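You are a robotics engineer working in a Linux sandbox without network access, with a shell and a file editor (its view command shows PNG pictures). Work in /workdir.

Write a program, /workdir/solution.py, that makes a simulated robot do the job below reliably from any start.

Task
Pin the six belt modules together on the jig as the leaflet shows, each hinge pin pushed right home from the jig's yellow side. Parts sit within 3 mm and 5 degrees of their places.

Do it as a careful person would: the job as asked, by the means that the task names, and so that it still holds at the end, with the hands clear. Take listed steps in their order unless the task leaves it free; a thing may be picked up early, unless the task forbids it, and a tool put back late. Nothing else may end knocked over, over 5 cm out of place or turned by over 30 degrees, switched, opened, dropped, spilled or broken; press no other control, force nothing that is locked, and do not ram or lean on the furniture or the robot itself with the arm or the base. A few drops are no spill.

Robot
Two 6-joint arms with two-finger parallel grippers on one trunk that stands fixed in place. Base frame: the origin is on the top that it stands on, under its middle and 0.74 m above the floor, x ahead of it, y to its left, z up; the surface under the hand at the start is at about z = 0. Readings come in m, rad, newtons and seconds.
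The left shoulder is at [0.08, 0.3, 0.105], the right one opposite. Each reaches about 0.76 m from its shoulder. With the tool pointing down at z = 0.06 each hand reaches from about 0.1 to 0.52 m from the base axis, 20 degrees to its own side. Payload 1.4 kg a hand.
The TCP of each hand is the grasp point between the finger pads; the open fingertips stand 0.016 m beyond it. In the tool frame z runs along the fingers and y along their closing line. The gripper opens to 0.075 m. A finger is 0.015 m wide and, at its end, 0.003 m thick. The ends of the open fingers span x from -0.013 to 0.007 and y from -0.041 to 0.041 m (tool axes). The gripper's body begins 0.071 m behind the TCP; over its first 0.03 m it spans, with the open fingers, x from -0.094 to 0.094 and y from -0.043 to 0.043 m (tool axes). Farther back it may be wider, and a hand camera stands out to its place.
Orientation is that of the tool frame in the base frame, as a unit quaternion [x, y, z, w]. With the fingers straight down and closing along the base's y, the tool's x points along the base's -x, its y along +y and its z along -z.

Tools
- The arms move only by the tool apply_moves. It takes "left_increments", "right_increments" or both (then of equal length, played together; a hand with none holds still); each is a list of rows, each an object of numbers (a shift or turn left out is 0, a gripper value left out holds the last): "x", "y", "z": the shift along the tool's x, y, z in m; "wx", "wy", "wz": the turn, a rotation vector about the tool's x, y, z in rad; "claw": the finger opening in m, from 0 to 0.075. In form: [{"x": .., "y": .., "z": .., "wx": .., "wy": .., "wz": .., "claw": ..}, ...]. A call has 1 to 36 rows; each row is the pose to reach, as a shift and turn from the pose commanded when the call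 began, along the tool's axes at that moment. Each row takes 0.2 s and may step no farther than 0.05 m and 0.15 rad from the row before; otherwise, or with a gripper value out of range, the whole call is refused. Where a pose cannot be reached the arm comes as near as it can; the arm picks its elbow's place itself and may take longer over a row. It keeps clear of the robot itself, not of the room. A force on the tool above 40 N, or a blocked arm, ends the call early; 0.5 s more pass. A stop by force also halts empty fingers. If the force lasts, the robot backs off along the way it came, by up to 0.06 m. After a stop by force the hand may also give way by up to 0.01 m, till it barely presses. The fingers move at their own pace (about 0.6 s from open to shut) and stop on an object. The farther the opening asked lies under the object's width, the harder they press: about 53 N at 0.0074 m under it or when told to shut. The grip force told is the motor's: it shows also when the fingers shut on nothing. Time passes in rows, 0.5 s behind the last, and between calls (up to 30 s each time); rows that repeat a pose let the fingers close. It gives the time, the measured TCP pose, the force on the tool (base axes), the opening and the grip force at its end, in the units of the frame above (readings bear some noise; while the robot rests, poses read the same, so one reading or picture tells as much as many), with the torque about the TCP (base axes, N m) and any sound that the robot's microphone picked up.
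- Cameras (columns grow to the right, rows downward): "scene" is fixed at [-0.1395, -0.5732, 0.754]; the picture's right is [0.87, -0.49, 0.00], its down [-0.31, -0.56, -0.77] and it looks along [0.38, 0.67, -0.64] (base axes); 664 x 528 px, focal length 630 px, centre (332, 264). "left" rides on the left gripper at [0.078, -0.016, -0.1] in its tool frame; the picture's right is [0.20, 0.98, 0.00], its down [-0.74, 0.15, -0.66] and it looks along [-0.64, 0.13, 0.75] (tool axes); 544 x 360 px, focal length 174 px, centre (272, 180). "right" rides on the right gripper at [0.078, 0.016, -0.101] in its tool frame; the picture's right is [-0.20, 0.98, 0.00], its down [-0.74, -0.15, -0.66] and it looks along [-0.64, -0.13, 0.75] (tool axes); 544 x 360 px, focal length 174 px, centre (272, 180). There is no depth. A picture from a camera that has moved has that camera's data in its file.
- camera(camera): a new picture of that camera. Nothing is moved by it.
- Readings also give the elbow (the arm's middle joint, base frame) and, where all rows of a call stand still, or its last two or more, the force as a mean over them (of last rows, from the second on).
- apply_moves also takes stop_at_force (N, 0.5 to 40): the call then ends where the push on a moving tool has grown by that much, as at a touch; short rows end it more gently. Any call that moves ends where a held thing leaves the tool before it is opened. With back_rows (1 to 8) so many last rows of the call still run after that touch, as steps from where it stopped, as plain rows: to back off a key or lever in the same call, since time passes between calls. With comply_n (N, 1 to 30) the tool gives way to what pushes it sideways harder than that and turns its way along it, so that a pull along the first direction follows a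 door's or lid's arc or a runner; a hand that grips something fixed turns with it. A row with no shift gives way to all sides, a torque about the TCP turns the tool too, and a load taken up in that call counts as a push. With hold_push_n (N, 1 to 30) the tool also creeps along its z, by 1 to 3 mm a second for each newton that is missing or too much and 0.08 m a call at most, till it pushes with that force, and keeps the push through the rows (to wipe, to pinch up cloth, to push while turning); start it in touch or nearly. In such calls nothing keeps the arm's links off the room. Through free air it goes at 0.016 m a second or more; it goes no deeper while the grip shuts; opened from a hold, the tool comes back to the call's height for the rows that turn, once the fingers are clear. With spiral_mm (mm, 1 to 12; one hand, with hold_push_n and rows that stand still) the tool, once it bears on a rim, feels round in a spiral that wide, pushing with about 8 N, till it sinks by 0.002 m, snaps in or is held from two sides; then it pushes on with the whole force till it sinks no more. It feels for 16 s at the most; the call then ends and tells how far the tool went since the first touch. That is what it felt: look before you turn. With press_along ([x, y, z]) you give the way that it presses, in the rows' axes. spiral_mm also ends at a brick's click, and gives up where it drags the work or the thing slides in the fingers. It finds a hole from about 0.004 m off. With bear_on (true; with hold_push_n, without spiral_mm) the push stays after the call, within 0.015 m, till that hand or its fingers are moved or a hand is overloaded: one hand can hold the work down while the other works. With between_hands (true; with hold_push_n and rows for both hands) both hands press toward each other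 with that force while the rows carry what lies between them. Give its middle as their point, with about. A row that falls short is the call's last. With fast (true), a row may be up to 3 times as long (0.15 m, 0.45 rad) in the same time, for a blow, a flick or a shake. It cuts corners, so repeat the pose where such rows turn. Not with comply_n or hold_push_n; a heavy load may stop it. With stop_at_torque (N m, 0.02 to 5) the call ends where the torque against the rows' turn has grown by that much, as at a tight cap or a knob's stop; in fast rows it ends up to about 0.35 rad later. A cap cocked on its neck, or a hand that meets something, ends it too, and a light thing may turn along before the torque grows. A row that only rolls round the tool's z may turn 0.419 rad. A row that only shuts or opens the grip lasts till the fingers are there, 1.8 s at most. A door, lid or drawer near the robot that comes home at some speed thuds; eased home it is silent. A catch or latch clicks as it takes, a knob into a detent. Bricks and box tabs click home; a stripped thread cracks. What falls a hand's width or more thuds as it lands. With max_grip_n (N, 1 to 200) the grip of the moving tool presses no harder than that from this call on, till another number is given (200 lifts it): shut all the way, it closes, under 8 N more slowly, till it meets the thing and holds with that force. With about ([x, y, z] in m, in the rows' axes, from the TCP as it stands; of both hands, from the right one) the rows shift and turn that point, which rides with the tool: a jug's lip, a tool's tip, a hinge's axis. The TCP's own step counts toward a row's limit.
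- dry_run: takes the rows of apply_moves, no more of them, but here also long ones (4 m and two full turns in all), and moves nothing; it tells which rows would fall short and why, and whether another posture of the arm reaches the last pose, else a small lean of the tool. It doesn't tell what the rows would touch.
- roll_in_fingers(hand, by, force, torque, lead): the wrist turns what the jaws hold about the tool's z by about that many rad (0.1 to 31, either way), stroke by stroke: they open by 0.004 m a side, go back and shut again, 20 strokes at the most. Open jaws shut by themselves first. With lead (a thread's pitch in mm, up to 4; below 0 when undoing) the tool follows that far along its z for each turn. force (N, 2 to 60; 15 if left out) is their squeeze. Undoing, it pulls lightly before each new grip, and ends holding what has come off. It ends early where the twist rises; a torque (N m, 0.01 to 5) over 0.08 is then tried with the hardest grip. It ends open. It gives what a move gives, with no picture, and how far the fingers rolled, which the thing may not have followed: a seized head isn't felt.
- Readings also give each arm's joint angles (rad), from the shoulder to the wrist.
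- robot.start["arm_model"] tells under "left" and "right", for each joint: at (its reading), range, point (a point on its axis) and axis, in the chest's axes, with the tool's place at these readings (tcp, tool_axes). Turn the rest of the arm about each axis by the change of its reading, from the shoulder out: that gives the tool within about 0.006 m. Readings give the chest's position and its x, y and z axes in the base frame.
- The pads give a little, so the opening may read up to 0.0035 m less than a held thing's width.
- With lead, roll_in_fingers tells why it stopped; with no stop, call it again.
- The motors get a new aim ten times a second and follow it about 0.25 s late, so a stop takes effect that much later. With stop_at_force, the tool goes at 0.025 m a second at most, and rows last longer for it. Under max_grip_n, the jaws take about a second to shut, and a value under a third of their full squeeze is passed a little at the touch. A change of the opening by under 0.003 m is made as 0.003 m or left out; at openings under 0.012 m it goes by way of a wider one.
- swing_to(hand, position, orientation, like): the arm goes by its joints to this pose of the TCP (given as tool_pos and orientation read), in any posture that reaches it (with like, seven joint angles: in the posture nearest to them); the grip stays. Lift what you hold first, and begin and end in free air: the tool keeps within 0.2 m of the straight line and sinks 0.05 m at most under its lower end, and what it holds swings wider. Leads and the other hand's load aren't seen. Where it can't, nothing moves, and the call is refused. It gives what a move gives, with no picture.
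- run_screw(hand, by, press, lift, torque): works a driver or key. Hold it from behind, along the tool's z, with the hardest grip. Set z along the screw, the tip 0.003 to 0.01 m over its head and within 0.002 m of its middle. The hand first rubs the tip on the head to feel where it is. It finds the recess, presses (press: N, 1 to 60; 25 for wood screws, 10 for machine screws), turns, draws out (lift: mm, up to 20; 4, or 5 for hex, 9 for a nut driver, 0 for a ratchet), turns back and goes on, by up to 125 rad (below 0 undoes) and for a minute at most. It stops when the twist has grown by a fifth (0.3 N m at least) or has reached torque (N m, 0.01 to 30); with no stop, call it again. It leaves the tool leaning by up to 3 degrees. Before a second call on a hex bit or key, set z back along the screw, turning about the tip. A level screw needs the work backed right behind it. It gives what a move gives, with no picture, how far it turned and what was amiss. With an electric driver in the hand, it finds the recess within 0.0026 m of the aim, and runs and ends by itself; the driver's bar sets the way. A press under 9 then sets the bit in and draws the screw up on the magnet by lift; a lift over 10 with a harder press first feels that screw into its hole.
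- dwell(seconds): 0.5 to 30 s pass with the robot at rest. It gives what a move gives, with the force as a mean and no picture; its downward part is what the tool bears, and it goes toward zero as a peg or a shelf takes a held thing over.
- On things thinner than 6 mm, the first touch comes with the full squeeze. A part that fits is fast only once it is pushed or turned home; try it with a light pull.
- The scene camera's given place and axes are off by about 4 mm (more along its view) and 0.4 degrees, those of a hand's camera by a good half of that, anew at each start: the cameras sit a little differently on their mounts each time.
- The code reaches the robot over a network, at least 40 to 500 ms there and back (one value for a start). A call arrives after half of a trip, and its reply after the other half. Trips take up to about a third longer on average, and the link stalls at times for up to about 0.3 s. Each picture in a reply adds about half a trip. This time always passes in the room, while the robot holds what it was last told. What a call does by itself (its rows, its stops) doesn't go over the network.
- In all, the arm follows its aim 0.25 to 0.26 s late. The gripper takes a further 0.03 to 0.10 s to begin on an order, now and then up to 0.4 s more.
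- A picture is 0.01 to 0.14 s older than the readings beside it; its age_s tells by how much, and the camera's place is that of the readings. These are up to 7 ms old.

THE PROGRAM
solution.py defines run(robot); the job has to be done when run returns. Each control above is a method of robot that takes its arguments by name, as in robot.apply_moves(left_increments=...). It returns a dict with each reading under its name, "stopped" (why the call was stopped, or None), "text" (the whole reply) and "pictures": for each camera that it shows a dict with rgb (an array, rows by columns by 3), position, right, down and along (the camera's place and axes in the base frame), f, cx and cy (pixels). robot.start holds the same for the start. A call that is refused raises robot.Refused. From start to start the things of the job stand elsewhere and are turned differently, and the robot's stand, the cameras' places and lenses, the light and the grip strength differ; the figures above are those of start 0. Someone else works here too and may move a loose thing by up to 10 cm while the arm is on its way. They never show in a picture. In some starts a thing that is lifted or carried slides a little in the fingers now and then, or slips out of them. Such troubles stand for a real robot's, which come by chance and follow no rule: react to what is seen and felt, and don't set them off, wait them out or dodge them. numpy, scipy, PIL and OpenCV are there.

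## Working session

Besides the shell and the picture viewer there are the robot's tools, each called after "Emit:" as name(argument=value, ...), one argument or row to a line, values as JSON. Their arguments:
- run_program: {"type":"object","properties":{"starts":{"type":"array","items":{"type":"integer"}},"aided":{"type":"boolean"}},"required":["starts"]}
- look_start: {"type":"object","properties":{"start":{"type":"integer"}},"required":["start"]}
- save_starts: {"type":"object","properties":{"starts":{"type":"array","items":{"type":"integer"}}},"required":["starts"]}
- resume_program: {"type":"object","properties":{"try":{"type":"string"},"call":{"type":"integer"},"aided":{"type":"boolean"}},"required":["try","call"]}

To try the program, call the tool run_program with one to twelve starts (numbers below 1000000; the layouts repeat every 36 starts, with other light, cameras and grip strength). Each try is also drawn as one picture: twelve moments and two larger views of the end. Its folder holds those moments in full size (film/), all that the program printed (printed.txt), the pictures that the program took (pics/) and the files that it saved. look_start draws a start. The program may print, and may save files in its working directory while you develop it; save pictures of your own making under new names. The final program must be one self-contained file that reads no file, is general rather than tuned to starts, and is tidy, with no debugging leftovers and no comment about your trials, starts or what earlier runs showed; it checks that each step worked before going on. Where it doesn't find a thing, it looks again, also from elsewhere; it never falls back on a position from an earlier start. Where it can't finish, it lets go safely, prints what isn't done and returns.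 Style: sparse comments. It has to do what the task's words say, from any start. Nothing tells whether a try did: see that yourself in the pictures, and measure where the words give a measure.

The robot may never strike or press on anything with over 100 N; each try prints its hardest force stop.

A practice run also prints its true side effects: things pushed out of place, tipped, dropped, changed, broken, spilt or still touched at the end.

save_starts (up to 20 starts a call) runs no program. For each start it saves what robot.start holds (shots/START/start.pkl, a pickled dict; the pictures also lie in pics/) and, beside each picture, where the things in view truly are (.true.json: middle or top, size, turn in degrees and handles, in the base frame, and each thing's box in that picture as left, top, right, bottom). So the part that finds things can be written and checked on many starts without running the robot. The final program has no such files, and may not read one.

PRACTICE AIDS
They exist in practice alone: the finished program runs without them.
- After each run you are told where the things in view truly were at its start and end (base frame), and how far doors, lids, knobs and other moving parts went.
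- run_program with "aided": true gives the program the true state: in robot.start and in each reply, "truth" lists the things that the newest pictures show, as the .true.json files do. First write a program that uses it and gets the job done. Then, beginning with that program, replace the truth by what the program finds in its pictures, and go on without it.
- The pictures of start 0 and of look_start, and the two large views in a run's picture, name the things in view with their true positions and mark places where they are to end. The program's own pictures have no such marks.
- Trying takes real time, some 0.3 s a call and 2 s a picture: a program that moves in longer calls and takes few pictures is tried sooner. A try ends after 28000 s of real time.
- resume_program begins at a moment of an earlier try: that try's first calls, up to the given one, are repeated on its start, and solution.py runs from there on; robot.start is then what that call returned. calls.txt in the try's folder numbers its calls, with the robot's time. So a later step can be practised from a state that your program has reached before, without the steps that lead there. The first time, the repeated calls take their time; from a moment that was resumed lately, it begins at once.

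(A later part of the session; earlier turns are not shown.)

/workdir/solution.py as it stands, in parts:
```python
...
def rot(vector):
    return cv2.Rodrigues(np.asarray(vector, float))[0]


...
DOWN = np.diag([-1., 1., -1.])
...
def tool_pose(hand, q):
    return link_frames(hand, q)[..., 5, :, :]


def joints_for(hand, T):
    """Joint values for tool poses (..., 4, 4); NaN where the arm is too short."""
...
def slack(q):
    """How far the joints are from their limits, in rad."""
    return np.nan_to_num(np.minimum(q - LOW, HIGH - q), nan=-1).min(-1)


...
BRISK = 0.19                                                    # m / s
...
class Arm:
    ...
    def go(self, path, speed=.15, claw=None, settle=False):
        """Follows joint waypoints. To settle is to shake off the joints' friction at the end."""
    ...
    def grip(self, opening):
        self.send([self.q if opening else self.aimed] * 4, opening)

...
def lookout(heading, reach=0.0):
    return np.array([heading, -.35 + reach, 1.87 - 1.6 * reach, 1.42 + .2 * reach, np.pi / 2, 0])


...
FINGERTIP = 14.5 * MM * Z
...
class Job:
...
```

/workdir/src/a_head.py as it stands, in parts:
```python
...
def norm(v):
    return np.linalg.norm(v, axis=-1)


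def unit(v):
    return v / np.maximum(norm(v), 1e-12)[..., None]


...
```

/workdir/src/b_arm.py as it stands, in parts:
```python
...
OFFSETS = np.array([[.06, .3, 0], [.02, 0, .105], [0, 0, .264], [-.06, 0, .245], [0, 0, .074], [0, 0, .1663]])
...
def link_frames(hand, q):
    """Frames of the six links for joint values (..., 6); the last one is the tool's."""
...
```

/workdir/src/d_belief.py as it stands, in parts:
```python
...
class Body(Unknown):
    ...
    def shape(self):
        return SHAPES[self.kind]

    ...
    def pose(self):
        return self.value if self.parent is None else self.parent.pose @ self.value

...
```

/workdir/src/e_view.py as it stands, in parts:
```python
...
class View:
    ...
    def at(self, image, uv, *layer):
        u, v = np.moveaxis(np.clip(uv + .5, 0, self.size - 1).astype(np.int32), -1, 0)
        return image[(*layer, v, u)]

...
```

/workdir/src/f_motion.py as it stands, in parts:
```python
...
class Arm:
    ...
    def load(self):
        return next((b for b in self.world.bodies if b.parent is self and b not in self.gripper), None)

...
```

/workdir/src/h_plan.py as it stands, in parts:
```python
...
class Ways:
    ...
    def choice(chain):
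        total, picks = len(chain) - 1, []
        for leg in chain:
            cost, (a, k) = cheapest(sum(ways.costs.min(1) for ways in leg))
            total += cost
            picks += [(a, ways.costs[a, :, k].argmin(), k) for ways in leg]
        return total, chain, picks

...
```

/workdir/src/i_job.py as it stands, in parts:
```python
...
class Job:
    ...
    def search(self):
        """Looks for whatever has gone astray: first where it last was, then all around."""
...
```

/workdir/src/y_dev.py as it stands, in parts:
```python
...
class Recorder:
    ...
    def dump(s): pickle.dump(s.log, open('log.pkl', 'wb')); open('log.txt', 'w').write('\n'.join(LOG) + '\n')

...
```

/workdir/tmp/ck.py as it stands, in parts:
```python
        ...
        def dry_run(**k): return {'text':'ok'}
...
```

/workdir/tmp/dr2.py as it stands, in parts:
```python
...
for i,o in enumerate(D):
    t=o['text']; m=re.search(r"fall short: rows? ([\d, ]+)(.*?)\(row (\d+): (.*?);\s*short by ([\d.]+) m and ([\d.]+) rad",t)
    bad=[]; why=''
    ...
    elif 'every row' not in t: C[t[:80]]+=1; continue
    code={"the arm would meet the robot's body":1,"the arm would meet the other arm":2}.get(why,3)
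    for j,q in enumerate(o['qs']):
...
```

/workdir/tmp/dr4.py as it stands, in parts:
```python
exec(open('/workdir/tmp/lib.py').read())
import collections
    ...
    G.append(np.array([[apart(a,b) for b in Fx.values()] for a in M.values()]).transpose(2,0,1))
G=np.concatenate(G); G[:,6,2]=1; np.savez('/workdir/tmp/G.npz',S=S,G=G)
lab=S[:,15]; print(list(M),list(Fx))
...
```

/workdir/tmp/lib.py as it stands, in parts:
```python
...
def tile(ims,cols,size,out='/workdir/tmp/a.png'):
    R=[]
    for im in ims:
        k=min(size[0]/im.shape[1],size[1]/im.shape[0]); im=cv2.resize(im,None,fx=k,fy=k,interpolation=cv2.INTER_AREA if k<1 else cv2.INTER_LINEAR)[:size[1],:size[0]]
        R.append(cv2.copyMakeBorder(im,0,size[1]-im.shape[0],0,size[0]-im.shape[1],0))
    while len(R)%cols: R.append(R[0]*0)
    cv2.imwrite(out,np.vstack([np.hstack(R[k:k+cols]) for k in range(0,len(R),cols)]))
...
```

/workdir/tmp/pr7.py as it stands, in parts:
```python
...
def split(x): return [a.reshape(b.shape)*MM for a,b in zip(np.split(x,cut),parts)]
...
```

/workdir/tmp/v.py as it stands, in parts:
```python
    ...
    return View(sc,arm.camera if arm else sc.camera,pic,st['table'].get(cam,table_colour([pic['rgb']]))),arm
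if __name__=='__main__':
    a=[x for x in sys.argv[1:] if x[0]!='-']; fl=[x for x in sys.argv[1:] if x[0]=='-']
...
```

```bash
cd /workdir && cat > tmp/cm.py <<'EOF'
"""fit of the robot's own clearance check"""
exec(open('/workdir/tmp/lib.py').read())
np.set_printoptions(precision=0,suppress=True,linewidth=200)
# name, frame, a(xyzr), b(xyzr), count      frames: 0..5 links, 6 finger, 7 base, 8 world
CH=[('ftip',6,(0,1.5,11,4),(-2,4,-13,6),4),('fmid',6,(-3,2,5,3),(-28,2,-14,3),4),('fa',6,(0,4,-13,6),(-2,14,-52,11),4),('fb',6,(-28,2,-14,3),(-54,4,-52,5),4),
    ('p0',5,(-78,-38,-76,17),(-78,38,-76,17),5),('p1',5,(-44,-38,-76,17),(-44,38,-76,17),4),('p2',5,(-7,-38,-76,17),(-7,38,-76,17),5),
    ('rod',5,(-10,0,-115,10),(60,-16,-120,10),4),('cam',5,(80,-16,-111,20),(90,-16,-111,20),2),
    ('l5',4,(0,0,0,33),(0,0,55,33),3),('l4',3,(0,-10,0,34),(0,10,0,34),2),('l4b',3,(-25,0,40,33),(-55,0,74,33),2),('fore',2,(-60,0,75,30),(-60,0,215,30),6),
    ('base',7,(0,0,20,39),(0,0,50,39),3),('plate',7,(30,-80,0,8),(30,80,0,8),7),('t0',0,(0,0,62,36),(10,0,85,36),2),('t1',0,(20,-14,105,36),(20,14,105,36),3),('up',1,(0,0,40,30),(0,0,240,30),9),
    ('tr0',8,(0,0,10,56),(0,0,25,56),2),('tr1',8,(0,0,60,38),(-8,0,90,38),2),('tr2',8,(-14,0,110,26),(-155,0,560,26),16)]
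class Model:
    def __init__(s,CH=CH):
        s.CH=CH; s.P0=np.array([[c[2],c[3]] for c in CH],float); s.P=s.P0.copy(); s.m=np.array([22.,22,22])
        W=[];fr=[];nm=[]
        for i,c in enumerate(CH):
            for t in np.linspace(0,1,c[4]):
                w=np.zeros((len(CH),2)); w[i]=1-t,t; W.append(w.ravel()); fr.append(c[1]); nm.append(c[0])
        W=np.array(W);fr=np.array(fr);nm=np.array(nm)
        mov=np.flatnonzero(np.isin(fr,(2,3,4,5,6))); fing=np.flatnonzero(fr==6)
        own=np.flatnonzero(np.isin(fr,(0,1,7))); tr=np.flatnonzero(fr==8)
        s.ia=np.r_[mov,fing]; s.fa=np.r_[fr[mov],np.full(len(fing),9)]          # 9: mirrored finger
        s.ib=np.r_[own,tr,own]; s.fb=np.r_[fr[own],fr[tr],fr[own]+10]
        s.cls=np.r_[np.where(fr[own]==7,1,0),np.full(len(tr),1),np.where(fr[own]==7,1,2)]
        s.W,s.nm=W,nm; s.mask=np.where(np.isin(s.fa,(2,3))[:,None]&(s.fb==1)[None],1e3,0).astype(np.float32)
    def frames(s,q,qo,claw,hand_mirror=None):
        n=len(q); F=np.zeros((n,18,3,4),np.float32); A=link_frames('left',q); O=link_frames('left',qo)
        F[:,:6]=A[:,:,:3]; M=np.diag([1,-1,1,1.])
        sh=np.tile(pose(),(n,1,1)); sh[:,1,3]=claw/2
        F[:,6]=(A[:,5]@sh)[:,:3]; F[:,9]=(A[:,5]@M@sh)[:,:3]; F[:,7]=pose(OFFSETS[0])[:3]; F[:,8]=pose()[:3]
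        F[:,10:16]=(M@O)[:,:,:3]; F[:,17]=(M@pose(OFFSETS[0]))[:3]
        F[...,3]*=1e3; return F
    def dist(s,F):
        B=(s.W@s.P.reshape(-1,4)).astype(np.float32)
        def place(i,f):
            out=np.empty((len(F),len(i),3),np.float32)
            for k in np.unique(f): out[:,f==k]=B[i[f==k],:3]@F[:,k,:,:3].swapaxes(1,2)+F[:,k,None,:,3]
            return out
        a,b=place(s.ia,s.fa),place(s.ib,s.fb)
        d=np.sqrt(np.maximum((a*a).sum(-1)[:,:,None]+(b*b).sum(-1)[:,None]-2*a@b.swapaxes(1,2),0))
        d+=s.mask-B[s.ia,3][:,None]-(B[s.ib,3]+s.m[s.cls]).astype(np.float32)[None]
        return d,a,b
    def clear(s,q,qo,claw,who=False):
        q=np.atleast_2d(q); qo=np.broadcast_to(qo,q.shape); claw=np.broadcast_to(claw,len(q)); out=[];arg=[]
        for i in range(0,len(q),2000):
            d=s.dist(s.frames(q[i:i+2000],qo[i:i+2000],claw[i:i+2000]))[0]; d=d.reshape(len(d),-1); out.append(d.min(1)); arg.append(d.argmin(1))
        out,arg=np.concatenate(out),np.concatenate(arg)
        if who: return out,[s.nm[s.ia[k//len(s.ib)]]+'-'+('o' if s.fb[k%len(s.ib)]>=10 else '')+s.nm[s.ib[k%len(s.ib)]] for k in arg]
        return out
    def train(s,S,steps,lr=.15,reg=2e-6,claw=12,seed=0):
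        rng=np.random.default_rng(seed); lab=S[:,15].astype(int); F=s.frames(S[:,:6],S[:,6:12],S[:,claw]); m1=0;m2=0
        for it in range(steps):
            if it%250==0:
                c=s.clear(S[:,:6],S[:,6:12],S[:,claw]); neg=np.flatnonzero((lab==0)&(c<14)); pos=np.flatnonzero((lab>0)&(c>-12))
                if it%500==0: print(it,'FP',((lab==0)&(c<0)).sum(),((lab==0)&(c<-3)).sum(),'FN',((lab>0)&(c>0)).sum(),((lab>0)&(c>3)).sum(),len(neg),len(pos),s.m,flush=True)
            k=np.r_[rng.choice(neg,300),rng.choice(pos,300)]; d,a,b=s.dist(F[k]); l=lab[k]
            d+=(1e3*(((l==1)[:,None]&(s.cls==2))|((l==2)[:,None]&(s.cls!=2)))).astype(np.float32)[:,None]
            j=(d.reshape(len(k),-1)+0).argmin(1); i,j=np.divmod(j,d.shape[2]); r=np.arange(len(k)); dm=d[r,i,j]
            y=np.where(l>0,-1,1); T=max(3-2.5*it/steps,1)
            g=-y/(1+np.exp(np.clip(y*dm/T,-30,30)))/(1+np.maximum(-y*dm,0)/10)/len(k)
            u=unit(a[r,i]-b[r,j]); GB=np.zeros((len(s.W),4))
            np.add.at(GB,s.ia[i],g[:,None]*np.c_[np.einsum('nij,ni->nj',F[k,s.fa[i],:,:3],u),-np.ones(len(k))])
            np.add.at(GB,s.ib[j],g[:,None]*np.c_[-np.einsum('nij,ni->nj',F[k,s.fb[j],:,:3],u),-np.ones(len(k))])
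            G=np.r_[(s.W.T@GB).ravel()+reg*(s.P-s.P0).ravel(),-np.bincount(s.cls[j],g,3)]
            m1=.9*m1+.1*G; m2=.99*m2+.01*G*G; st=lr*(1-.9*it/steps)*m1/(np.sqrt(m2/(1-.99**(it+1)))+1e-4)
            s.P-=st[:-3].reshape(s.P.shape); s.m-=st[-3:]
        c=s.clear(S[:,:6],S[:,6:12],S[:,claw]); print('FP',((lab==0)&(c<0)).sum(),((lab==0)&(c<-3)).sum(),'FN',((lab>0)&(c>0)).sum(),((lab>0)&(c>3)).sum(),s.m)
    def show(s):
        for c,p in zip(s.CH,s.P): print(c[0],p[0],p[1])
if __name__=='__main__':
    G=np.load('/workdir/tmp/G.npz'); S=G['S'][(G['G'].min((1,2))<.075)|(G['S'][:,15]>0)]; print(len(S))
    M=Model(); M.train(S,2000,claw=int(sys.argv[1])); M.show(); pickle.dump((M.P,M.m),open(f'/workdir/tmp/cm{sys.argv[1]}.pkl','wb'))
EOF
export OMP_NUM_THREADS=1; (time python3 tmp/cm.py 12 > tmp/o1) 2>&1 | grep real & python3 tmp/cm.py 13 > tmp/o2; wait; cat tmp/o1; head -6 tmp/o2
```

```text
real	0m38.187s
58495
0 FP 719 363 FN 3292 2878 7067 4098 [22. 22. 22.]
500 FP 2723 1417 FN 390 101 13508 3291 [15. 25. 24.]
1000 FP 2506 1243 FN 358 77 13354 3421 [12. 22. 27.]
1500 FP 2284 1108 FN 429 90 13214 3470 [10. 21. 28.]
FP 2213 1079 FN 454 93 [10. 20. 28.]
ftip [-4.  0. -0. 12.] [ -5.  14. -14.   8.]
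fmid [-0. 33. 11.  1.] [-17. -25.  -7.   5.]
fa [ -4.   4. -12.   3.] [ -5.  13. -52.   8.]
fb [-28.   7. -15.   4.] [-50.   3. -56.  -0.]
p0 [-73. -42. -61.  18.] [-68.  43. -70.  23.]
p1 [-58. -48. -95.  26.] [-44.  38. -76.  17.]
p2 [ -3. -49. -46.   8.] [-15.  34. -46.  17.]
rod [ -10.    0. -115.   10.] [  60.  -16. -120.   10.]
cam [  80.  -13. -112.   17.] [  85.   -4. -115.   23.]
l5 [ 9.  1.  2. 42.] [ 0. -0. 55. 33.]
l4 [-1. -9.  0. 33.] [ 0. 10.  0. 34.]
l4b [-25.   0.  40.  33.] [-59.  11.  83.  37.]
fore [-60.   1.  75.  29.] [-61.   2. 215.  28.]
base [-2. -2. 21. 37.] [ 4. -5. 37. 36.]
plate [ 17. -75.  33.  20.] [18. 78. -4. -5.]
t0 [ 24. -14.  72.  32.] [17.  4. 83. 28.]
t1 [32. -5. 96. 34.] [ 29.   6. 130.  35.]
up [ 5. 13. 38. 28.] [ 15. -12. 232.  27.]
tr0 [-9.  8. 10. 45.] [-10.   8.  25.  45.]
tr1 [-3.  0. 59. 35.] [-10.   3.  87.  32.]
tr2 [-19.   0. 108.  21.] [-158.    1.  559.   23.]
58495
0 FP 4914 3583 FN 1252 1072 13322 2460 [22. 22. 22.]
500 FP 1948 621 FN 225 75 12030 3319 [14. 25. 20.]
1000 FP 1483 362 FN 293 93 11558 3509 [11. 25. 20.]
1500 FP 1355 312 FN 301 87 11618 3523 [10. 24. 20.]
FP 1326 304 FN 301 87 [10. 24. 20.]
```

```bash
cd /workdir && tail -22 tmp/o2 | head -22; cat > tmp/cm2.py <<'EOF'
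exec(open('/workdir/tmp/cm.py').read().split("if __name__")[0])
import collections
G=np.load('/workdir/tmp/G.npz'); S=G['S'][(G['G'].min((1,2))<.075)|(G['S'][:,15]>0)]; D=pickle.load(open('/workdir/tmp/dry2.pkl','rb'))
M=Model(); M.P,M.m=pickle.load(open('/workdir/tmp/cm13.pkl','rb'))
c,who=M.clear(S[:,:6],S[:,6:12],S[:,13],True); lab=S[:,15]; who=np.array(who)
run=np.array([D[int(i)]['run'][-11:] for i in S[:,19]])
for name,k in (('FP',(lab==0)&(c<-3)),('FN',(lab>0)&(c>3)),('pos',(lab>0)&(c<3))):
    print(name,collections.Counter(who[k].tolist()).most_common(14),collections.Counter(run[k].tolist()).most_common(5),collections.Counter(S[k,14].tolist()),np.percentile(c[k],[0,25,50,75,100]))
print(collections.Counter((S[:,13]*200).round().tolist()))
EOF
python3 tmp/cm2.py
```

```text
FP 1326 304 FN 301 87 [10. 24. 20.]
ftip [-2.  1.  9.  6.] [ -5.   4. -12.   3.]
fmid [ 0.  8. -6.  2.] [-20.   2.  -8.   5.]
fa [ -4.   8. -14.  -2.] [  2.  18. -65.   9.]
fb [-20.  13. -22.  -1.] [-70.   8. -50.  11.]
p0 [-79. -47. -64.  16.] [-74.  52. -81.  21.]
p1 [-58. -53. -98.  31.] [-44.  38. -76.  17.]
p2 [ -7. -38. -76.  17.] [ -7.  38. -76.  17.]
rod [ -10.    0. -115.   10.] [  60.  -16. -120.   10.]
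cam [  80.  -14. -111.   18.] [  90.   -3. -110.   21.]
l5 [ 0.  0.  0. 33.] [ 0.  0. 55. 33.]
l4 [-1. -8.  0. 32.] [ 0. 10.  0. 34.]
l4b [-25.   0.  40.  33.] [-59.   9.  81.  39.]
fore [-60.  -1.  75.  31.] [-62.   4. 214.  25.]
base [-0. -0. 20. 39.] [-15.  -8.  30.  38.]
plate [ 16. -74.  22.  23.] [25. 80.  0.  5.]
t0 [ 21. -14.  76.  33.] [ 27.   1. 105.  34.]
t1 [ 28. -10. 100.  30.] [ 19.   6. 132.  31.]
up [ 0.  8. 45. 24.] [ 10. -11. 235.  31.]
tr0 [-1.  1. 10. 55.] [-1. -5. 34. 51.]
tr1 [-2. -0. 58. 35.] [-12.   3.  87.  28.]
tr2 [-21.  -0. 107.  18.] [-158.    1.  559.   22.]
FP [('ftip-oplate', 111), ('ftip-plate', 43), ('fmid-t0', 30), ('ftip-ot0', 22), ('l4b-oup', 19), ('p0-oup', 11), ('fmid-oplate', 11), ('fmid-t1', 7), ('ftip-ot1', 7), ('ftip-t1', 5), ('ftip-t0', 4), ('fa-t1', 4), ('ftip-obase', 4), ('cam-tr0', 3)] [('020_start13', 164), ('26_start219', 86), ('26_start235', 24), ('26_start216', 21), ('24_start166', 4)] Counter({1.0: 175, -1.0: 129}) [-13.  -6.  -4.  -4.  -3.]
FN [('fmid-t0', 33), ('ftip-oplate', 18), ('ftip-t0', 13), ('fa-t1', 10), ('cam-up', 4), ('ftip-plate', 4), ('l4b-oup', 3), ('cam-tr0', 1), ('p1-tr2', 1)] [('020_start13', 70), ('26_start235', 15), ('26_start216', 2)] Counter({-1.0: 66, 1.0: 21}) [ 3.  4.  5.  7. 49.]
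pos [('ftip-oplate', 1114), ('fmid-t0', 671), ('ftip-ot0', 517), ('ftip-t0', 282), ('fmid-oplate', 242), ('ftip-plate', 236), ('fmid-t1', 172), ('p0-oup', 137), ('ftip-ot1', 109), ('l4b-oup', 94), ('fb-oplate', 70), ('fa-t1', 57), ('ftip-obase', 56), ('fb-ot1', 40)] [('020_start13', 2002), ('26_start216', 980), ('26_start219', 525), ('26_start235', 476), ('26_start233', 17)] Counter({-1.0: 2235, 1.0: 1811}) [-33. -10.  -6.  -3.   3.]
Counter({15.0: 34015, 14.0: 7022, 2.0: 5503, 5.0: 4679, 9.0: 2472, 3.0: 1761, 4.0: 1280, 0.0: 999, 11.0: 325, 1.0: 257, 7.0: 127, 13.0: 38, 6.0: 9, 10.0: 8})
```

```bash
cd /workdir && cat > tmp/gen.py <<'EOF'
exec(open('/workdir/tmp/cm.py').read().split("if __name__")[0])
M=Model(); M.P,M.m=pickle.load(open('/workdir/tmp/cm13.pkl','rb'))
seed=int(sys.argv[1]); rng=np.random.default_rng(seed)
START=lookout(.6,.2)
CEN={'own':np.array([.06,.3]),'other':np.array([.06,-.3]),'trunk':np.array([0,0.])}
LO=np.array([-1.7,.006,-1.,-1.4,-9]);HI=np.array([1.7,.10,.9,1.4,9])
def poses(where,p,rs):
    ang,z,tilt,roll,yaw=p
    R=rot(roll*X)@rot(-tilt*Y)@DOWN@rot(yaw*Z)
    T=np.tile(pose(R=R),(len(rs),1,1)); T[:,:2,3]=CEN[where]+np.outer(rs,[np.cos(ang),np.sin(ang)]); T[:,2,3]=z
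    return T@pose(-FINGERTIP)
RS=np.arange(.26,.04,-.008)
def pair(where,p,qo,w):
    qs=joints_for('left',poses(where,p,RS)); ok=slack(qs)>.06
    if ok.sum()<4: return
    c=np.full(len(RS),np.nan); c[ok]=M.clear(qs[ok],qo,w)
    k=np.flatnonzero((c[1:]<0)&(c[:-1]>=0))
    if not len(k) or k[0]<3 or not (c[k[0]-3:k[0]+1]>=0).all(): return
    k=k[0]; r0=RS[k]-.008*c[k]/(c[k]-c[k+1])
    q=joints_for('left',poses(where,p,np.array([r0+.028,r0+rng.normal()*SIG])))
    if (slack(q)>.05).all(): return q
SIG=float(sys.argv[3])
def probe(where,qo,w):
    while True:
        p=np.array([{'own':rng.uniform(-1.5,1),'other':rng.uniform(-.5,1.5),'trunk':rng.uniform(-.5,1.2)}[where],rng.choice([.04,rng.uniform(.006,.1)]),rng.uniform(-.5,.9),rng.uniform(-1.3,1.3),rng.choice([0,np.pi,0,np.pi,np.pi/2,-np.pi/2])])
        q=pair(where,p,qo,w)
        if q is None: continue
        via=q[0]-[0,.35,0,0,0,0]
        rows=list(np.linspace(START,via,8)[1:])+[(via+q[0])/2]
        if M.clear(np.array(rows),qo,w).min()<10 or (slack(np.array(rows))<.05).any(): continue
        rows+=list(q)
        for _ in range(150):
            p2=np.clip(p+rng.normal(size=5)*[.2,.008,.15,.2,.06],LO,HI); q2=pair(where,p2,qo,w)
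            if q2 is not None and abs(q2[0]-rows[-1]).max()<.6: p=p2; rows+=list(q2)
            if len(rows)==36: break
        if len(rows)>20: return np.array(rows)
out=[]
for qo,w in eval(sys.argv[4]):
    qo=np.array(qo); out.append((qo,w,[probe(where,qo,w) for where in ['own']*3*int(sys.argv[2])+['other']*4*int(sys.argv[2])+['trunk']*int(sys.argv[2])]))
pickle.dump(out,open(f'/workdir/tmp/probe{seed}.pkl','wb'))
EOF
cat > tmp/z_probe.py <<'EOF'
def run(robot):
    job = Job(robot); sc = job.scene; L, R = sc.arms; out = []
    for arm in sc.arms: arm.go([arm.q - [0, .15, 0, 0, 0, 0], lookout(arm.q[0])])
    L.go([lookout(.6, .2)], BRISK)
    try:
        for f in FILES:
            for qo, w, probes in pickle.load(open(f, 'rb')):
                R.go([qo], BRISK); L.grip(w); L.grip(w)
                for qs in probes:
                    try: text = robot.dry_run(**L.rows(tool_pose('left', qs), None))['text']
                    except robot.Refused as why: text = 'refused ' + str(why)
                    out.append(dict(run='probe', n=0, hand='left', qs=qs, other=R.read, start=L.read, claw=w, wid=L.width, owid=R.width, text=text))
    finally: pickle.dump(out, open('probe.pkl', 'wb'))
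FILES = ['/workdir/tmp/probe1.pkl', '/workdir/tmp/probe2.pkl']
EOF
export OMP_NUM_THREADS=1
(time python3 tmp/gen.py 1 15 .006 "[((-1.5,0,1.31,1.49,1.57,0),0.),((-1.5,0,1.31,1.49,1.57,0),.02),((-.3,-.4,1.87,1.42,1.57,0),.012)]") 2>&1 | grep -v "^$\|user\|sys" & python3 tmp/gen.py 2 15 .006 "[((-2.5,0,1.31,1.49,1.57,0),0.),((-2.5,.45,.7,0.5,1.57,0),.012),((-2.0,-.2,1.5,1.49,1.57,0),.02)]"; wait; cat src/[a-x]_*.py src/y_dev.py tmp/z_probe.py > solution.py
```

```text
real	0m9.847s
```

Emit:
run_program(
  starts=[13],
  aided=true,
)

```text
start 13: the program ran to its end; ended at 330 s after 741 calls; force stops 0; side effects: none; picture: runs/027_start13/film.png
truly, at the start (base frame, m): belt module middle [0.21, 0.149, 0.008], turned 53.0 degrees; flight module middle [0.304, 0.207, 0.022], turned 25.0 degrees; belt module middle [0.333, 0.11, 0.008], turned 117.0 degrees; belt module middle [0.164, 0.304, 0.008], turned 149.0 degrees; flight module middle [0.273, 0.398, 0.022], turned 51.0 degrees; belt module middle [0.376, 0.368, 0.008], turned -30.0 degrees; hinge pin middle [0.267, -0.253, 0.021], turned -90.0 degrees; hinge pin middle [0.267, -0.298, 0.021], turned -90.0 degrees; hinge pin middle [0.267, -0.339, 0.021], turned -90.0 degrees; hinge pin middle [0.267, -0.384, 0.021], turned -90.0 degrees; hinge pin middle [0.267, -0.425, 0.021], turned -90.0 degrees; leaflet middle [0.518, -0.022, 0.133], turned -86.0 degrees
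truly, at the end (base frame, m): belt module middle [0.21, 0.149, 0.008], turned 53.0 degrees; flight module middle [0.304, 0.207, 0.022], turned 25.0 degrees; belt module middle [0.333, 0.11, 0.008], turned 117.0 degrees; flight module middle [0.273, 0.398, 0.022], turned 51.0 degrees; belt module middle [0.376, 0.368, 0.008], turned -30.0 degrees; hinge pin middle [0.267, -0.253, 0.021], turned -90.0 degrees; hinge pin middle [0.267, -0.298, 0.021], turned -90.0 degrees; hinge pin middle [0.267, -0.339, 0.021], turned -90.0 degrees; hinge pin middle [0.267, -0.384, 0.021], turned -90.0 degrees; hinge pin middle [0.267, -0.425, 0.021], turned -90.0 degrees; leaflet middle [0.518, -0.022, 0.133], turned -86.0 degrees
```

```bash
cd /workdir && cat > tmp/cm3.py <<'EOF'
exec(open('/workdir/tmp/cm.py').read().split("if __name__")[0])
import collections
def probe_samples():
    S=[];C=collections.Counter()
    for f in sorted(glob.glob('/workdir/runs/0[2-9]*/probe.pkl')):
      for i,o in enumerate(pickle.load(open(f,'rb'))):
        t=o['text']; m=re.search(r"fall short: rows? ([\d, ]+)(.*?)\(row (\d+): (.*?);\s*short by ([\d.]+) m and ([\d.]+) rad",t)
        bad=[int(x)-1 for x in re.findall(r'\d+',m[1])] if m else []
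        C[m[4] if m else t[:30]]+=1
        if not m and 'every' not in t: continue
        code={"the arm would meet the robot's body":1,"the arm would meet the other arm":2}.get(m and m[4],3)
        if m and code==3: continue
        for j in range(8,len(o['qs'])-1,2):
            if j in bad: C['safe refused']+=1; continue
            for jj in (j,j+1):
                lab=0 if jj not in bad else code if jj==bad[0] else 4
                S.append(np.r_[o['qs'][jj],o['other'],o['claw'],o['wid'],1,lab,0,0,0,i,jj])
    print(C); return np.array(S)
def report(M,S):
    c,who=M.clear(S[:,:6],S[:,6:12],S[:,13],True); lab=S[:,15]; who=np.array(who)
    for name,k in (('FP',(lab==0)&(c<-3)),('FN',(lab>0)&(c>3)),('pos',(lab>0)&(c<3))):
        if k.any(): print(name,k.sum(),collections.Counter(who[k].tolist()).most_common(16),np.percentile(c[k],[0,25,50,75,100]))
if __name__=='__main__':
    P=probe_samples(); print(len(P),collections.Counter(P[:,15].tolist()))
    M=Model(); M.P,M.m=pickle.load(open('/workdir/tmp/cm13.pkl','rb')); report(M,P)
    M=Model(); M.train(P,5000,claw=13); M.show(); report(M,P); pickle.dump((M.P,M.m),open('/workdir/tmp/cmp.pkl','wb'))
EOF
OMP_NUM_THREADS=1 python3 tmp/cm3.py | grep -v "^[0-9]*00 FP"
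```

```text
Counter({'safe refused': 691, "the arm would meet the robot's body": 389, 'every row is in reach': 254, 'the arm would meet the other arm': 77})
18778 Counter({0.0: 17672, 4.0: 698, 1.0: 347, 2.0: 61})
FP 1749 [('ftip-oplate', 147), ('p0-oplate', 115), ('p2-t0', 90), ('ftip-tr0', 84), ('p0-ot1', 65), ('cam-t1', 58), ('ftip-obase', 54), ('p2-t1', 53), ('ftip-plate', 53), ('cam-t0', 53), ('cam-up', 52), ('p1-t0', 46), ('p1-oplate', 44), ('p1-t1', 43), ('fmid-oplate', 40), ('cam-tr0', 40)] [-18.  -7.  -5.  -4.  -3.]
FN 36 [('cam-t1', 4), ('cam-up', 4), ('ftip-oplate', 4), ('fb-oplate', 4), ('ftip-plate', 3), ('p2-t0', 3), ('l4b-oup', 3), ('fmid-plate', 2), ('rod-t0', 1), ('p2-base', 1), ('p0-oplate', 1), ('l5-t0', 1), ('p2-t1', 1), ('p0-plate', 1), ('fa-t0', 1), ('fa-plate', 1)] [3. 4. 4. 5. 8.]
pos 1070 [('ftip-oplate', 179), ('fmid-oplate', 101), ('ftip-ot0', 84), ('l4b-oup', 67), ('cam-up', 61), ('ftip-plate', 54), ('fb-oplate', 46), ('p0-oplate', 44), ('cam-t1', 41), ('ftip-obase', 40), ('cam-t0', 34), ('p2-t0', 33), ('fa-t0', 23), ('fa-oplate', 21), ('fmid-plate', 19), ('fmid-t0', 18)] [-20.  -6.  -4.  -1.   3.]
0 FP 4585 3564 FN 406 359 9280 680 [22. 22. 22.]
FP 506 114 FN 66 5 [10. 17. 12.]
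ftip [ 4.  1. 11.  4.] [ -2.   3. -13.   5.]
fmid [-9.  1. 11.  3.] [-34.   7. -20.   4.]
fa [ 5.  6. -5.  3.] [  3.  20. -55.   6.]
fb [-24.   9. -14.  -0.] [-70.  19. -56.  10.]
p0 [-78. -20. -66.  19.] [-72.  25. -67.  24.]
p1 [-44. -36. -78.  14.] [-44.  36. -76.  14.]
p2 [ -3. -35. -69.   7.] [-12.  38. -76.  12.]
rod [ -10.    0. -115.    9.] [  65.  -16. -128.    8.]
cam [  80.  -18. -111.   16.] [  82.  -19. -111.   17.]
l5 [ 8. -3. -2. 25.] [ -1. -14.  70.  37.]
l4 [ -2. -15.   8.  36.] [-0. 10. -0. 34.]
l4b [-25.   0.  40.  33.] [-72.  -4.  76.  26.]
fore [-60.   0.  75.  30.] [-60.   0. 215.  30.]
base [-7.  0. 22. 32.] [-2. -3. 52. 28.]
plate [  6. -75.  34.  24.] [10. 73. 40. 15.]
t0 [-4.  2. 54. 29.] [ 13. -23.  82.  26.]
t1 [ 21.  -3. 104.  35.] [ 19.  17. 107.  22.]
up [ 4.  1. 32. 33.] [-11.   1. 228.  14.]
tr0 [-4. -3.  8. 49.] [-5. -5. 21. 46.]
tr1 [-5. -2. 57. 30.] [-6. -2. 77. 24.]
tr2 [-13.  -4.  97.  13.] [-164.    7.  556.   13.]
FP 114 [('ftip-oplate', 26), ('fmid-oplate', 22), ('p0-oplate', 20), ('cam-up', 15), ('l4b-oup', 6), ('ftip-plate', 3), ('fa-oplate', 3), ('fb-oplate', 3), ('p0-plate', 3), ('fa-plate', 2), ('cam-plate', 2), ('rod-up', 1), ('fmid-plate', 1), ('p0-t0', 1), ('fmid-ot0', 1), ('cam-oup', 1)] [-12.  -5.  -4.  -4.  -3.]
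FN 5 [('fa-plate', 2), ('p0-ot1', 1), ('fmid-oplate', 1), ('cam-up', 1)] [ 4.  4.  5.  5. 22.]
pos 1101 [('fmid-oplate', 133), ('ftip-oplate', 124), ('cam-up', 123), ('fa-oplate', 97), ('p0-oplate', 88), ('fa-t1', 69), ('l4b-oup', 65), ('ftip-ot0', 61), ('fa-plate', 57), ('ftip-plate', 46), ('cam-t1', 33), ('p0-plate', 27), ('fmid-plate', 25), ('fmid-ot0', 18), ('fb-oplate', 16), ('l4-tr2', 14)] [-19.  -7.  -4.  -2.   3.]
```

```bash
cd /workdir && export OMP_NUM_THREADS=1 && sed -i 's#cm13.pkl#cmp.pkl#' tmp/gen.py && (python3 tmp/gen.py 3 18 .005 "[((-1.5,0,1.31,1.49,1.57,0),0.),((-1.5,0,1.31,1.49,1.57,0),.02),((-.3,-.4,1.87,1.42,1.57,0),.05)]" & python3 tmp/gen.py 4 18 .005 "[((-2.5,0,1.31,1.49,1.57,0),0.),((-2.5,.45,.7,0.5,1.57,0),.012),((-2.0,-.2,1.5,1.49,1.57,0),.02)]"; wait) && sed -i 's/probe1.pkl/probe3.pkl/; s/probe2.pkl/probe4.pkl/' solution.py
```

```text
(no output)
```

Emit:
run_program(
  starts=[13],
  aided=true,
)

```text
start 13: the program ran to its end; ended at 386 s after 885 calls; force stops 0; side effects: none; picture: runs/028_start13/film.png
truly, at the start (base frame, m): belt module middle [0.21, 0.149, 0.008], turned 53.0 degrees; flight module middle [0.304, 0.207, 0.022], turned 25.0 degrees; belt module middle [0.333, 0.11, 0.008], turned 117.0 degrees; belt module middle [0.164, 0.304, 0.008], turned 149.0 degrees; flight module middle [0.273, 0.398, 0.022], turned 51.0 degrees; belt module middle [0.376, 0.368, 0.008], turned -30.0 degrees; hinge pin middle [0.267, -0.253, 0.021], turned -90.0 degrees; hinge pin middle [0.267, -0.298, 0.021], turned -90.0 degrees; hinge pin middle [0.267, -0.339, 0.021], turned -90.0 degrees; hinge pin middle [0.267, -0.384, 0.021], turned -90.0 degrees; hinge pin middle [0.267, -0.425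, 0.021], turned -90.0 degrees; leaflet middle [0.518, -0.022, 0.133], turned -86.0 degrees
truly, at the end (base frame, m): belt module middle [0.21, 0.149, 0.008], turned 53.0 degrees; flight module middle [0.304, 0.207, 0.022], turned 25.0 degrees; belt module middle [0.333, 0.11, 0.008], turned 117.0 degrees; flight module middle [0.273, 0.398, 0.022], turned 51.0 degrees; belt module middle [0.376, 0.368, 0.008], turned -30.0 degrees; hinge pin middle [0.267, -0.253, 0.021], turned -90.0 degrees; hinge pin middle [0.267, -0.298, 0.021], turned -90.0 degrees; hinge pin middle [0.267, -0.339, 0.021], turned -90.0 degrees; hinge pin middle [0.267, -0.384, 0.021], turned -90.0 degrees; hinge pin middle [0.267, -0.425, 0.021], turned -90.0 degrees; leaflet middle [0.518, -0.022, 0.133], turned -86.0 degrees
```

```bash
cd /workdir && export OMP_NUM_THREADS=1 && cat > tmp/cm4.py <<'EOF'
exec(open('/workdir/tmp/cm3.py').read().split("\nif __name__")[0])
CH2=[('ftip',6,(0,1.5,9,7),(0,3,-13,7),4),('fmid',6,(-5,2,5,4),(-32,5,-18,4),4),('fa',6,(0,6,-10,7),(0,18,-52,8),4),('fb',6,(-26,6,-14,5),(-60,10,-52,8),4),
    ('p0',5,(-75,-22,-68,21),(-75,22,-68,21),4),('p1',5,(-44,-30,-76,16),(-44,30,-76,16),4),('p2',5,(-7,-34,-74,12),(-7,34,-74,12),5),
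    ('rod',5,(-10,0,-115,10),(60,-16,-120,10),4),('cam',5,(76,-18,-111,17),(86,-18,-111,17),2),
    ('l5',4,(0,0,0,30),(0,0,60,33),3),('l4',3,(0,-10,0,34),(0,10,0,34),2),('l4b',3,(-25,0,40,30),(-65,0,74,28),3),('fore',2,(-60,0,75,30),(-60,0,215,30),6),
    ('base',7,(0,0,20,30),(0,0,52,30),3),('plate',7,(0,-70,15,34),(0,70,15,34),9),('t0',0,(0,0,62,28),(10,0,85,28),2),('t1',0,(20,-14,105,30),(20,14,105,30),3),('up',1,(0,0,40,28),(0,0,240,20),11),
    ('tr0',8,(0,0,10,48),(0,0,25,46),2),('tr1',8,(0,0,60,30),(-8,0,90,25),2),('tr2',8,(-14,0,110,15),(-155,0,560,15),20)]
if __name__=='__main__':
    P=probe_samples(); G=np.load('/workdir/tmp/G.npz'); S=G['S'][(G['G'].min((1,2))<.06)|(G['S'][:,15]>0)]
    A=np.vstack([P,S[::2]]) if sys.argv[1]=='a' else P
    M=Model(CH2); M.m[:]=15; M.train(A,9000,claw=13,lr=.12); M.show(); report(M,P); report(M,S); pickle.dump((M.P,M.m),open(f'/workdir/tmp/cm_{sys.argv[1]}.pkl','wb'))
EOF
python3 tmp/cm4.py a > tmp/o1 & python3 tmp/cm4.py b > tmp/o2; wait; grep -v "^[0-9]*0 FP" tmp/o1 | cut -c1-330;  grep -v "^[0-9]*0 FP" tmp/o2 | grep "^F" | cut -c1-200
```

```text
Counter({'safe refused': 2098, "the arm would meet the robot's body": 1076, 'every row is in reach': 277, 'the arm would meet the other arm': 231})
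FP 2789 591 FN 740 208 [12.  8. 12.]
ftip [ 2. -0.  8.  5.] [ -0.   4. -16.   6.]
fmid [-7.  0.  8.  5.] [-37.   7. -24.   2.]
fa [ 3.  9. -9.  2.] [ -0.  19. -60.   7.]
fb [-12.  14. -25.   1.] [-78.  12. -65.  16.]
p0 [-72. -19. -79.  25.] [-75.  20. -69.  19.]
p1 [-42. -26. -83.  14.] [-45.  25. -74.  13.]
p2 [ -6. -19. -77.  17.] [ -9.  30. -79.  13.]
rod [ -10.    0. -113.    6.] [  62.  -15. -122.    4.]
cam [  80.  -17. -115.   11.] [  85.  -18. -109.   13.]
l5 [-1. -1. -9. 27.] [-7.  9. 58. 36.]
l4 [-4. -8.  7. 40.] [ 9. 17. -0. 38.]
l4b [-23.  -1.  42.  31.] [-73.  -2.  81.  25.]
fore [-54.  -7.  68.  37.] [-63.   3. 213.  26.]
base [-1.  1. 21. 29.] [ 1. -2. 50. 37.]
plate [  9. -78.  37.  30.] [ 6. 76. 43. 27.]
t0 [  6. -28.  80.  20.] [ 16.  22. 102.  23.]
t1 [ 17. -31. 101.  17.] [ 21.  -1. 104.  36.]
up [ 0.  4. 31. 36.] [ -8. -13. 240.  14.]
tr0 [-1. -0. 10. 46.] [-0.  0. 30. 46.]
tr1 [-1. -1. 60. 30.] [-0.  0. 83. 25.]
tr2 [ -7.  -1. 113.  15.] [-162.   -1.  556.   11.]
FP 399 [('fmid-oplate', 63), ('ftip-oplate', 59), ('l4b-oup', 46), ('cam-up', 34), ('fb-oplate', 27), ('ftip-plate', 16), ('p0-oplate', 14), ('cam-plate', 14), ('fa-t1', 13), ('fa-oplate', 11), ('cam-oplate', 10), ('fb-oup', 9), ('fmid-plate', 8), ('fb-plate', 7), ('fa-plate', 6), ('ftip-tr0', 5)] [-12.  -5.  -4.  -3.  -3.]
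FN 80 [('ftip-oplate', 12), ('cam-up', 7), ('fmid-oplate', 6), ('ftip-plate', 6), ('l4b-oup', 6), ('p2-plate', 4), ('fa-plate', 4), ('p0-oplate', 4), ('p0-ot0', 2), ('p0-ot1', 2), ('fb-oplate', 2), ('l4-tr0', 2), ('p0-plate', 2), ('fb-plate', 2), ('l4b-tr0', 2), ('fa-oup', 2)] [ 3.  3.  4.  5. 27.]
pos 4162 [('ftip-oplate', 396), ('fmid-oplate', 362), ('cam-up', 344), ('l4b-oup', 236), ('fb-oplate', 215), ('fa-t1', 206), ('ftip-plate', 160), ('fa-oplate', 156), ('cam-t1', 153), ('p2-t1', 129), ('fa-plate', 127), ('ftip-ot0', 120), ('fmid-plate', 115), ('fb-plate', 113), ('p0-oplate', 84), ('fb-oup', 78)] [-22.  -6.  -4.  -
FP 389 [('ftip-oplate', 161), ('ftip-plate', 105), ('fmid-oplate', 51), ('fmid-plate', 42), ('fb-oup', 14), ('fa-t1', 4), ('fb-oplate', 4), ('fa-oplate', 4), ('ftip-t1', 2), ('ftip-ot1', 2)] [-16.  -8.  -5.  -4.  -3.]
FN 254 [('ftip-oplate', 71), ('fa-t1', 59), ('fmid-oplate', 43), ('l4b-oup', 27), ('ftip-t1', 11), ('fmid-plate', 9), ('fb-plate', 8), ('p0-oup', 7), ('ftip-plate', 4), ('fb-oup', 4), ('fa-oplate', 3), ('fa-up', 2), ('fa-oup', 2), ('fa-plate', 1), ('fb-t1', 1), ('fb-oplate', 1)] [ 3.  4.  5.  8. 77.]
pos 3879 [('ftip-oplate', 688), ('ftip-t1', 686), ('fmid-oplate', 652), ('fa-t1', 488), ('ftip-ot0', 299), ('fb-oup', 192), ('ftip-plate', 181), ('ftip-ot1', 141), ('fmid-plate', 94), ('fmid-ot0', 78), ('fmid-ot1', 70), ('fb-oplate', 59), ('fa-oplate', 44), ('fa-oup', 43), ('fmid-oup', 38), ('l4b-oup', 34)] [-33. -10.  -5.  -3. 
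FP 1953 365 FN 502 66 [12.  8. 12.]
FP 365 [('ftip-oplate', 63), ('fmid-oplate', 52), ('cam-up', 44), ('fb-oplate', 34), ('l4b-oup', 32), ('cam-plate', 17), ('fa-t1', 13), ('cam-oplate', 13), ('fb-oup', 10), ('p0-oplate', 10), ('ftip-pl
FN 66 [('ftip-oplate', 7), ('cam-up', 7), ('l4b-oup', 6), ('fmid-oplate', 5), ('p2-plate', 3), ('p0-ot0', 3), ('ftip-plate', 3), ('fb-plate', 3), ('cam-plate', 3), ('cam-ot1', 3), ('fa-plate', 2), ('p
FP 525 [('ftip-oplate', 214), ('ftip-plate', 163), ('fmid-plate', 55), ('fmid-oplate', 47), ('fb-oup', 16), ('fa-t1', 9), ('fb-oplate', 8), ('fa-up', 5), ('fa-oplate', 4), ('ftip-t1', 3), ('ftip-ot1',
FN 316 [('ftip-oplate', 90), ('fmid-oplate', 56), ('fa-t1', 50), ('l4b-oup', 33), ('ftip-t1', 26), ('fmid-plate', 16), ('fa-oplate', 8), ('p0-oup', 8), ('fb-plate', 7), ('fb-oup', 6), ('fa-up', 4), ('
```

```bash
cd /workdir && export OMP_NUM_THREADS=1 && cat > tmp/cm5.py <<'EOF'
exec(open('/workdir/tmp/cm4.py').read().split("\nif __name__")[0])
P=probe_samples(); M=Model(CH2); M.P,M.m=pickle.load(open('/workdir/tmp/cm_b.pkl','rb'))
c,who=M.clear(P[:,:6],P[:,6:12],P[:,13],True); who=np.array(who)
k=np.isin(who,['ftip-oplate','ftip-plate','ftip-obase','ftip-base','fmid-oplate','fmid-plate'])&(c<12)
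T=tool_pose('left',P[k,:6]); lab=P[k,15]; w=P[k,13]
pts=np.array([[x,s*(1),14] for x in (-6,6) for s in (1,-1)],float)
tips=np.einsum('nij,nkj->nki',T[:,:3,:3],(pts[None]+w[:,None,None]*500*pts[None]*[0,1,0])*1e-3)+T[:,None,:3,3]
own=np.array(['-o' not in x for x in who[k]]); tips=tips*1e3; tips[...,0]-=60; tips[...,1]=np.where(own[:,None],tips[...,1]-300,-tips[...,1]-300)
d=norm(np.maximum(abs(tips-[0,0,33])-[36,100,33],0)); t=tips[np.arange(len(tips)),d.argmin(1)]
im=np.full((900,1500,3),255,np.uint8)
def pl(a,b,sel,ox,oy,s=3):
    for v in range(-140,141,20): cv2.line(im,(ox+v*s,oy-130*s),(ox+v*s,oy),(225,)*3)
    for v in range(0,131,20): cv2.line(im,(ox-140*s,oy-v*s),(ox+140*s,oy-v*s),(225,)*3)
    cv2.line(im,(ox,oy),(ox,oy-390),(0,0,0));cv2.line(im,(ox-420,oy),(ox+420,oy),(0,0,0))
    for p,l in zip(t[sel],lab[sel]): cv2.circle(im,(int(ox+p[a]*s),int(oy-p[b]*s)),2,(0,0,255) if l else (0,160,0),-1)
pl(1,0,t[:,2]<50,450,430); pl(1,2,t[:,0]<30,450,880); pl(0,2,abs(t[:,1])<90,1050,430); pl(0,2,(abs(t[:,1])<90)&(abs(t[:,1])>50),1050,880)
cv2.imwrite('/workdir/tmp/a.png',im)
EOF
python3 tmp/cm5.py
```

```text
Counter({'safe refused': 2098, "the arm would meet the robot's body": 1076, 'every row is in reach': 277, 'the arm would meet the other arm': 231})
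```

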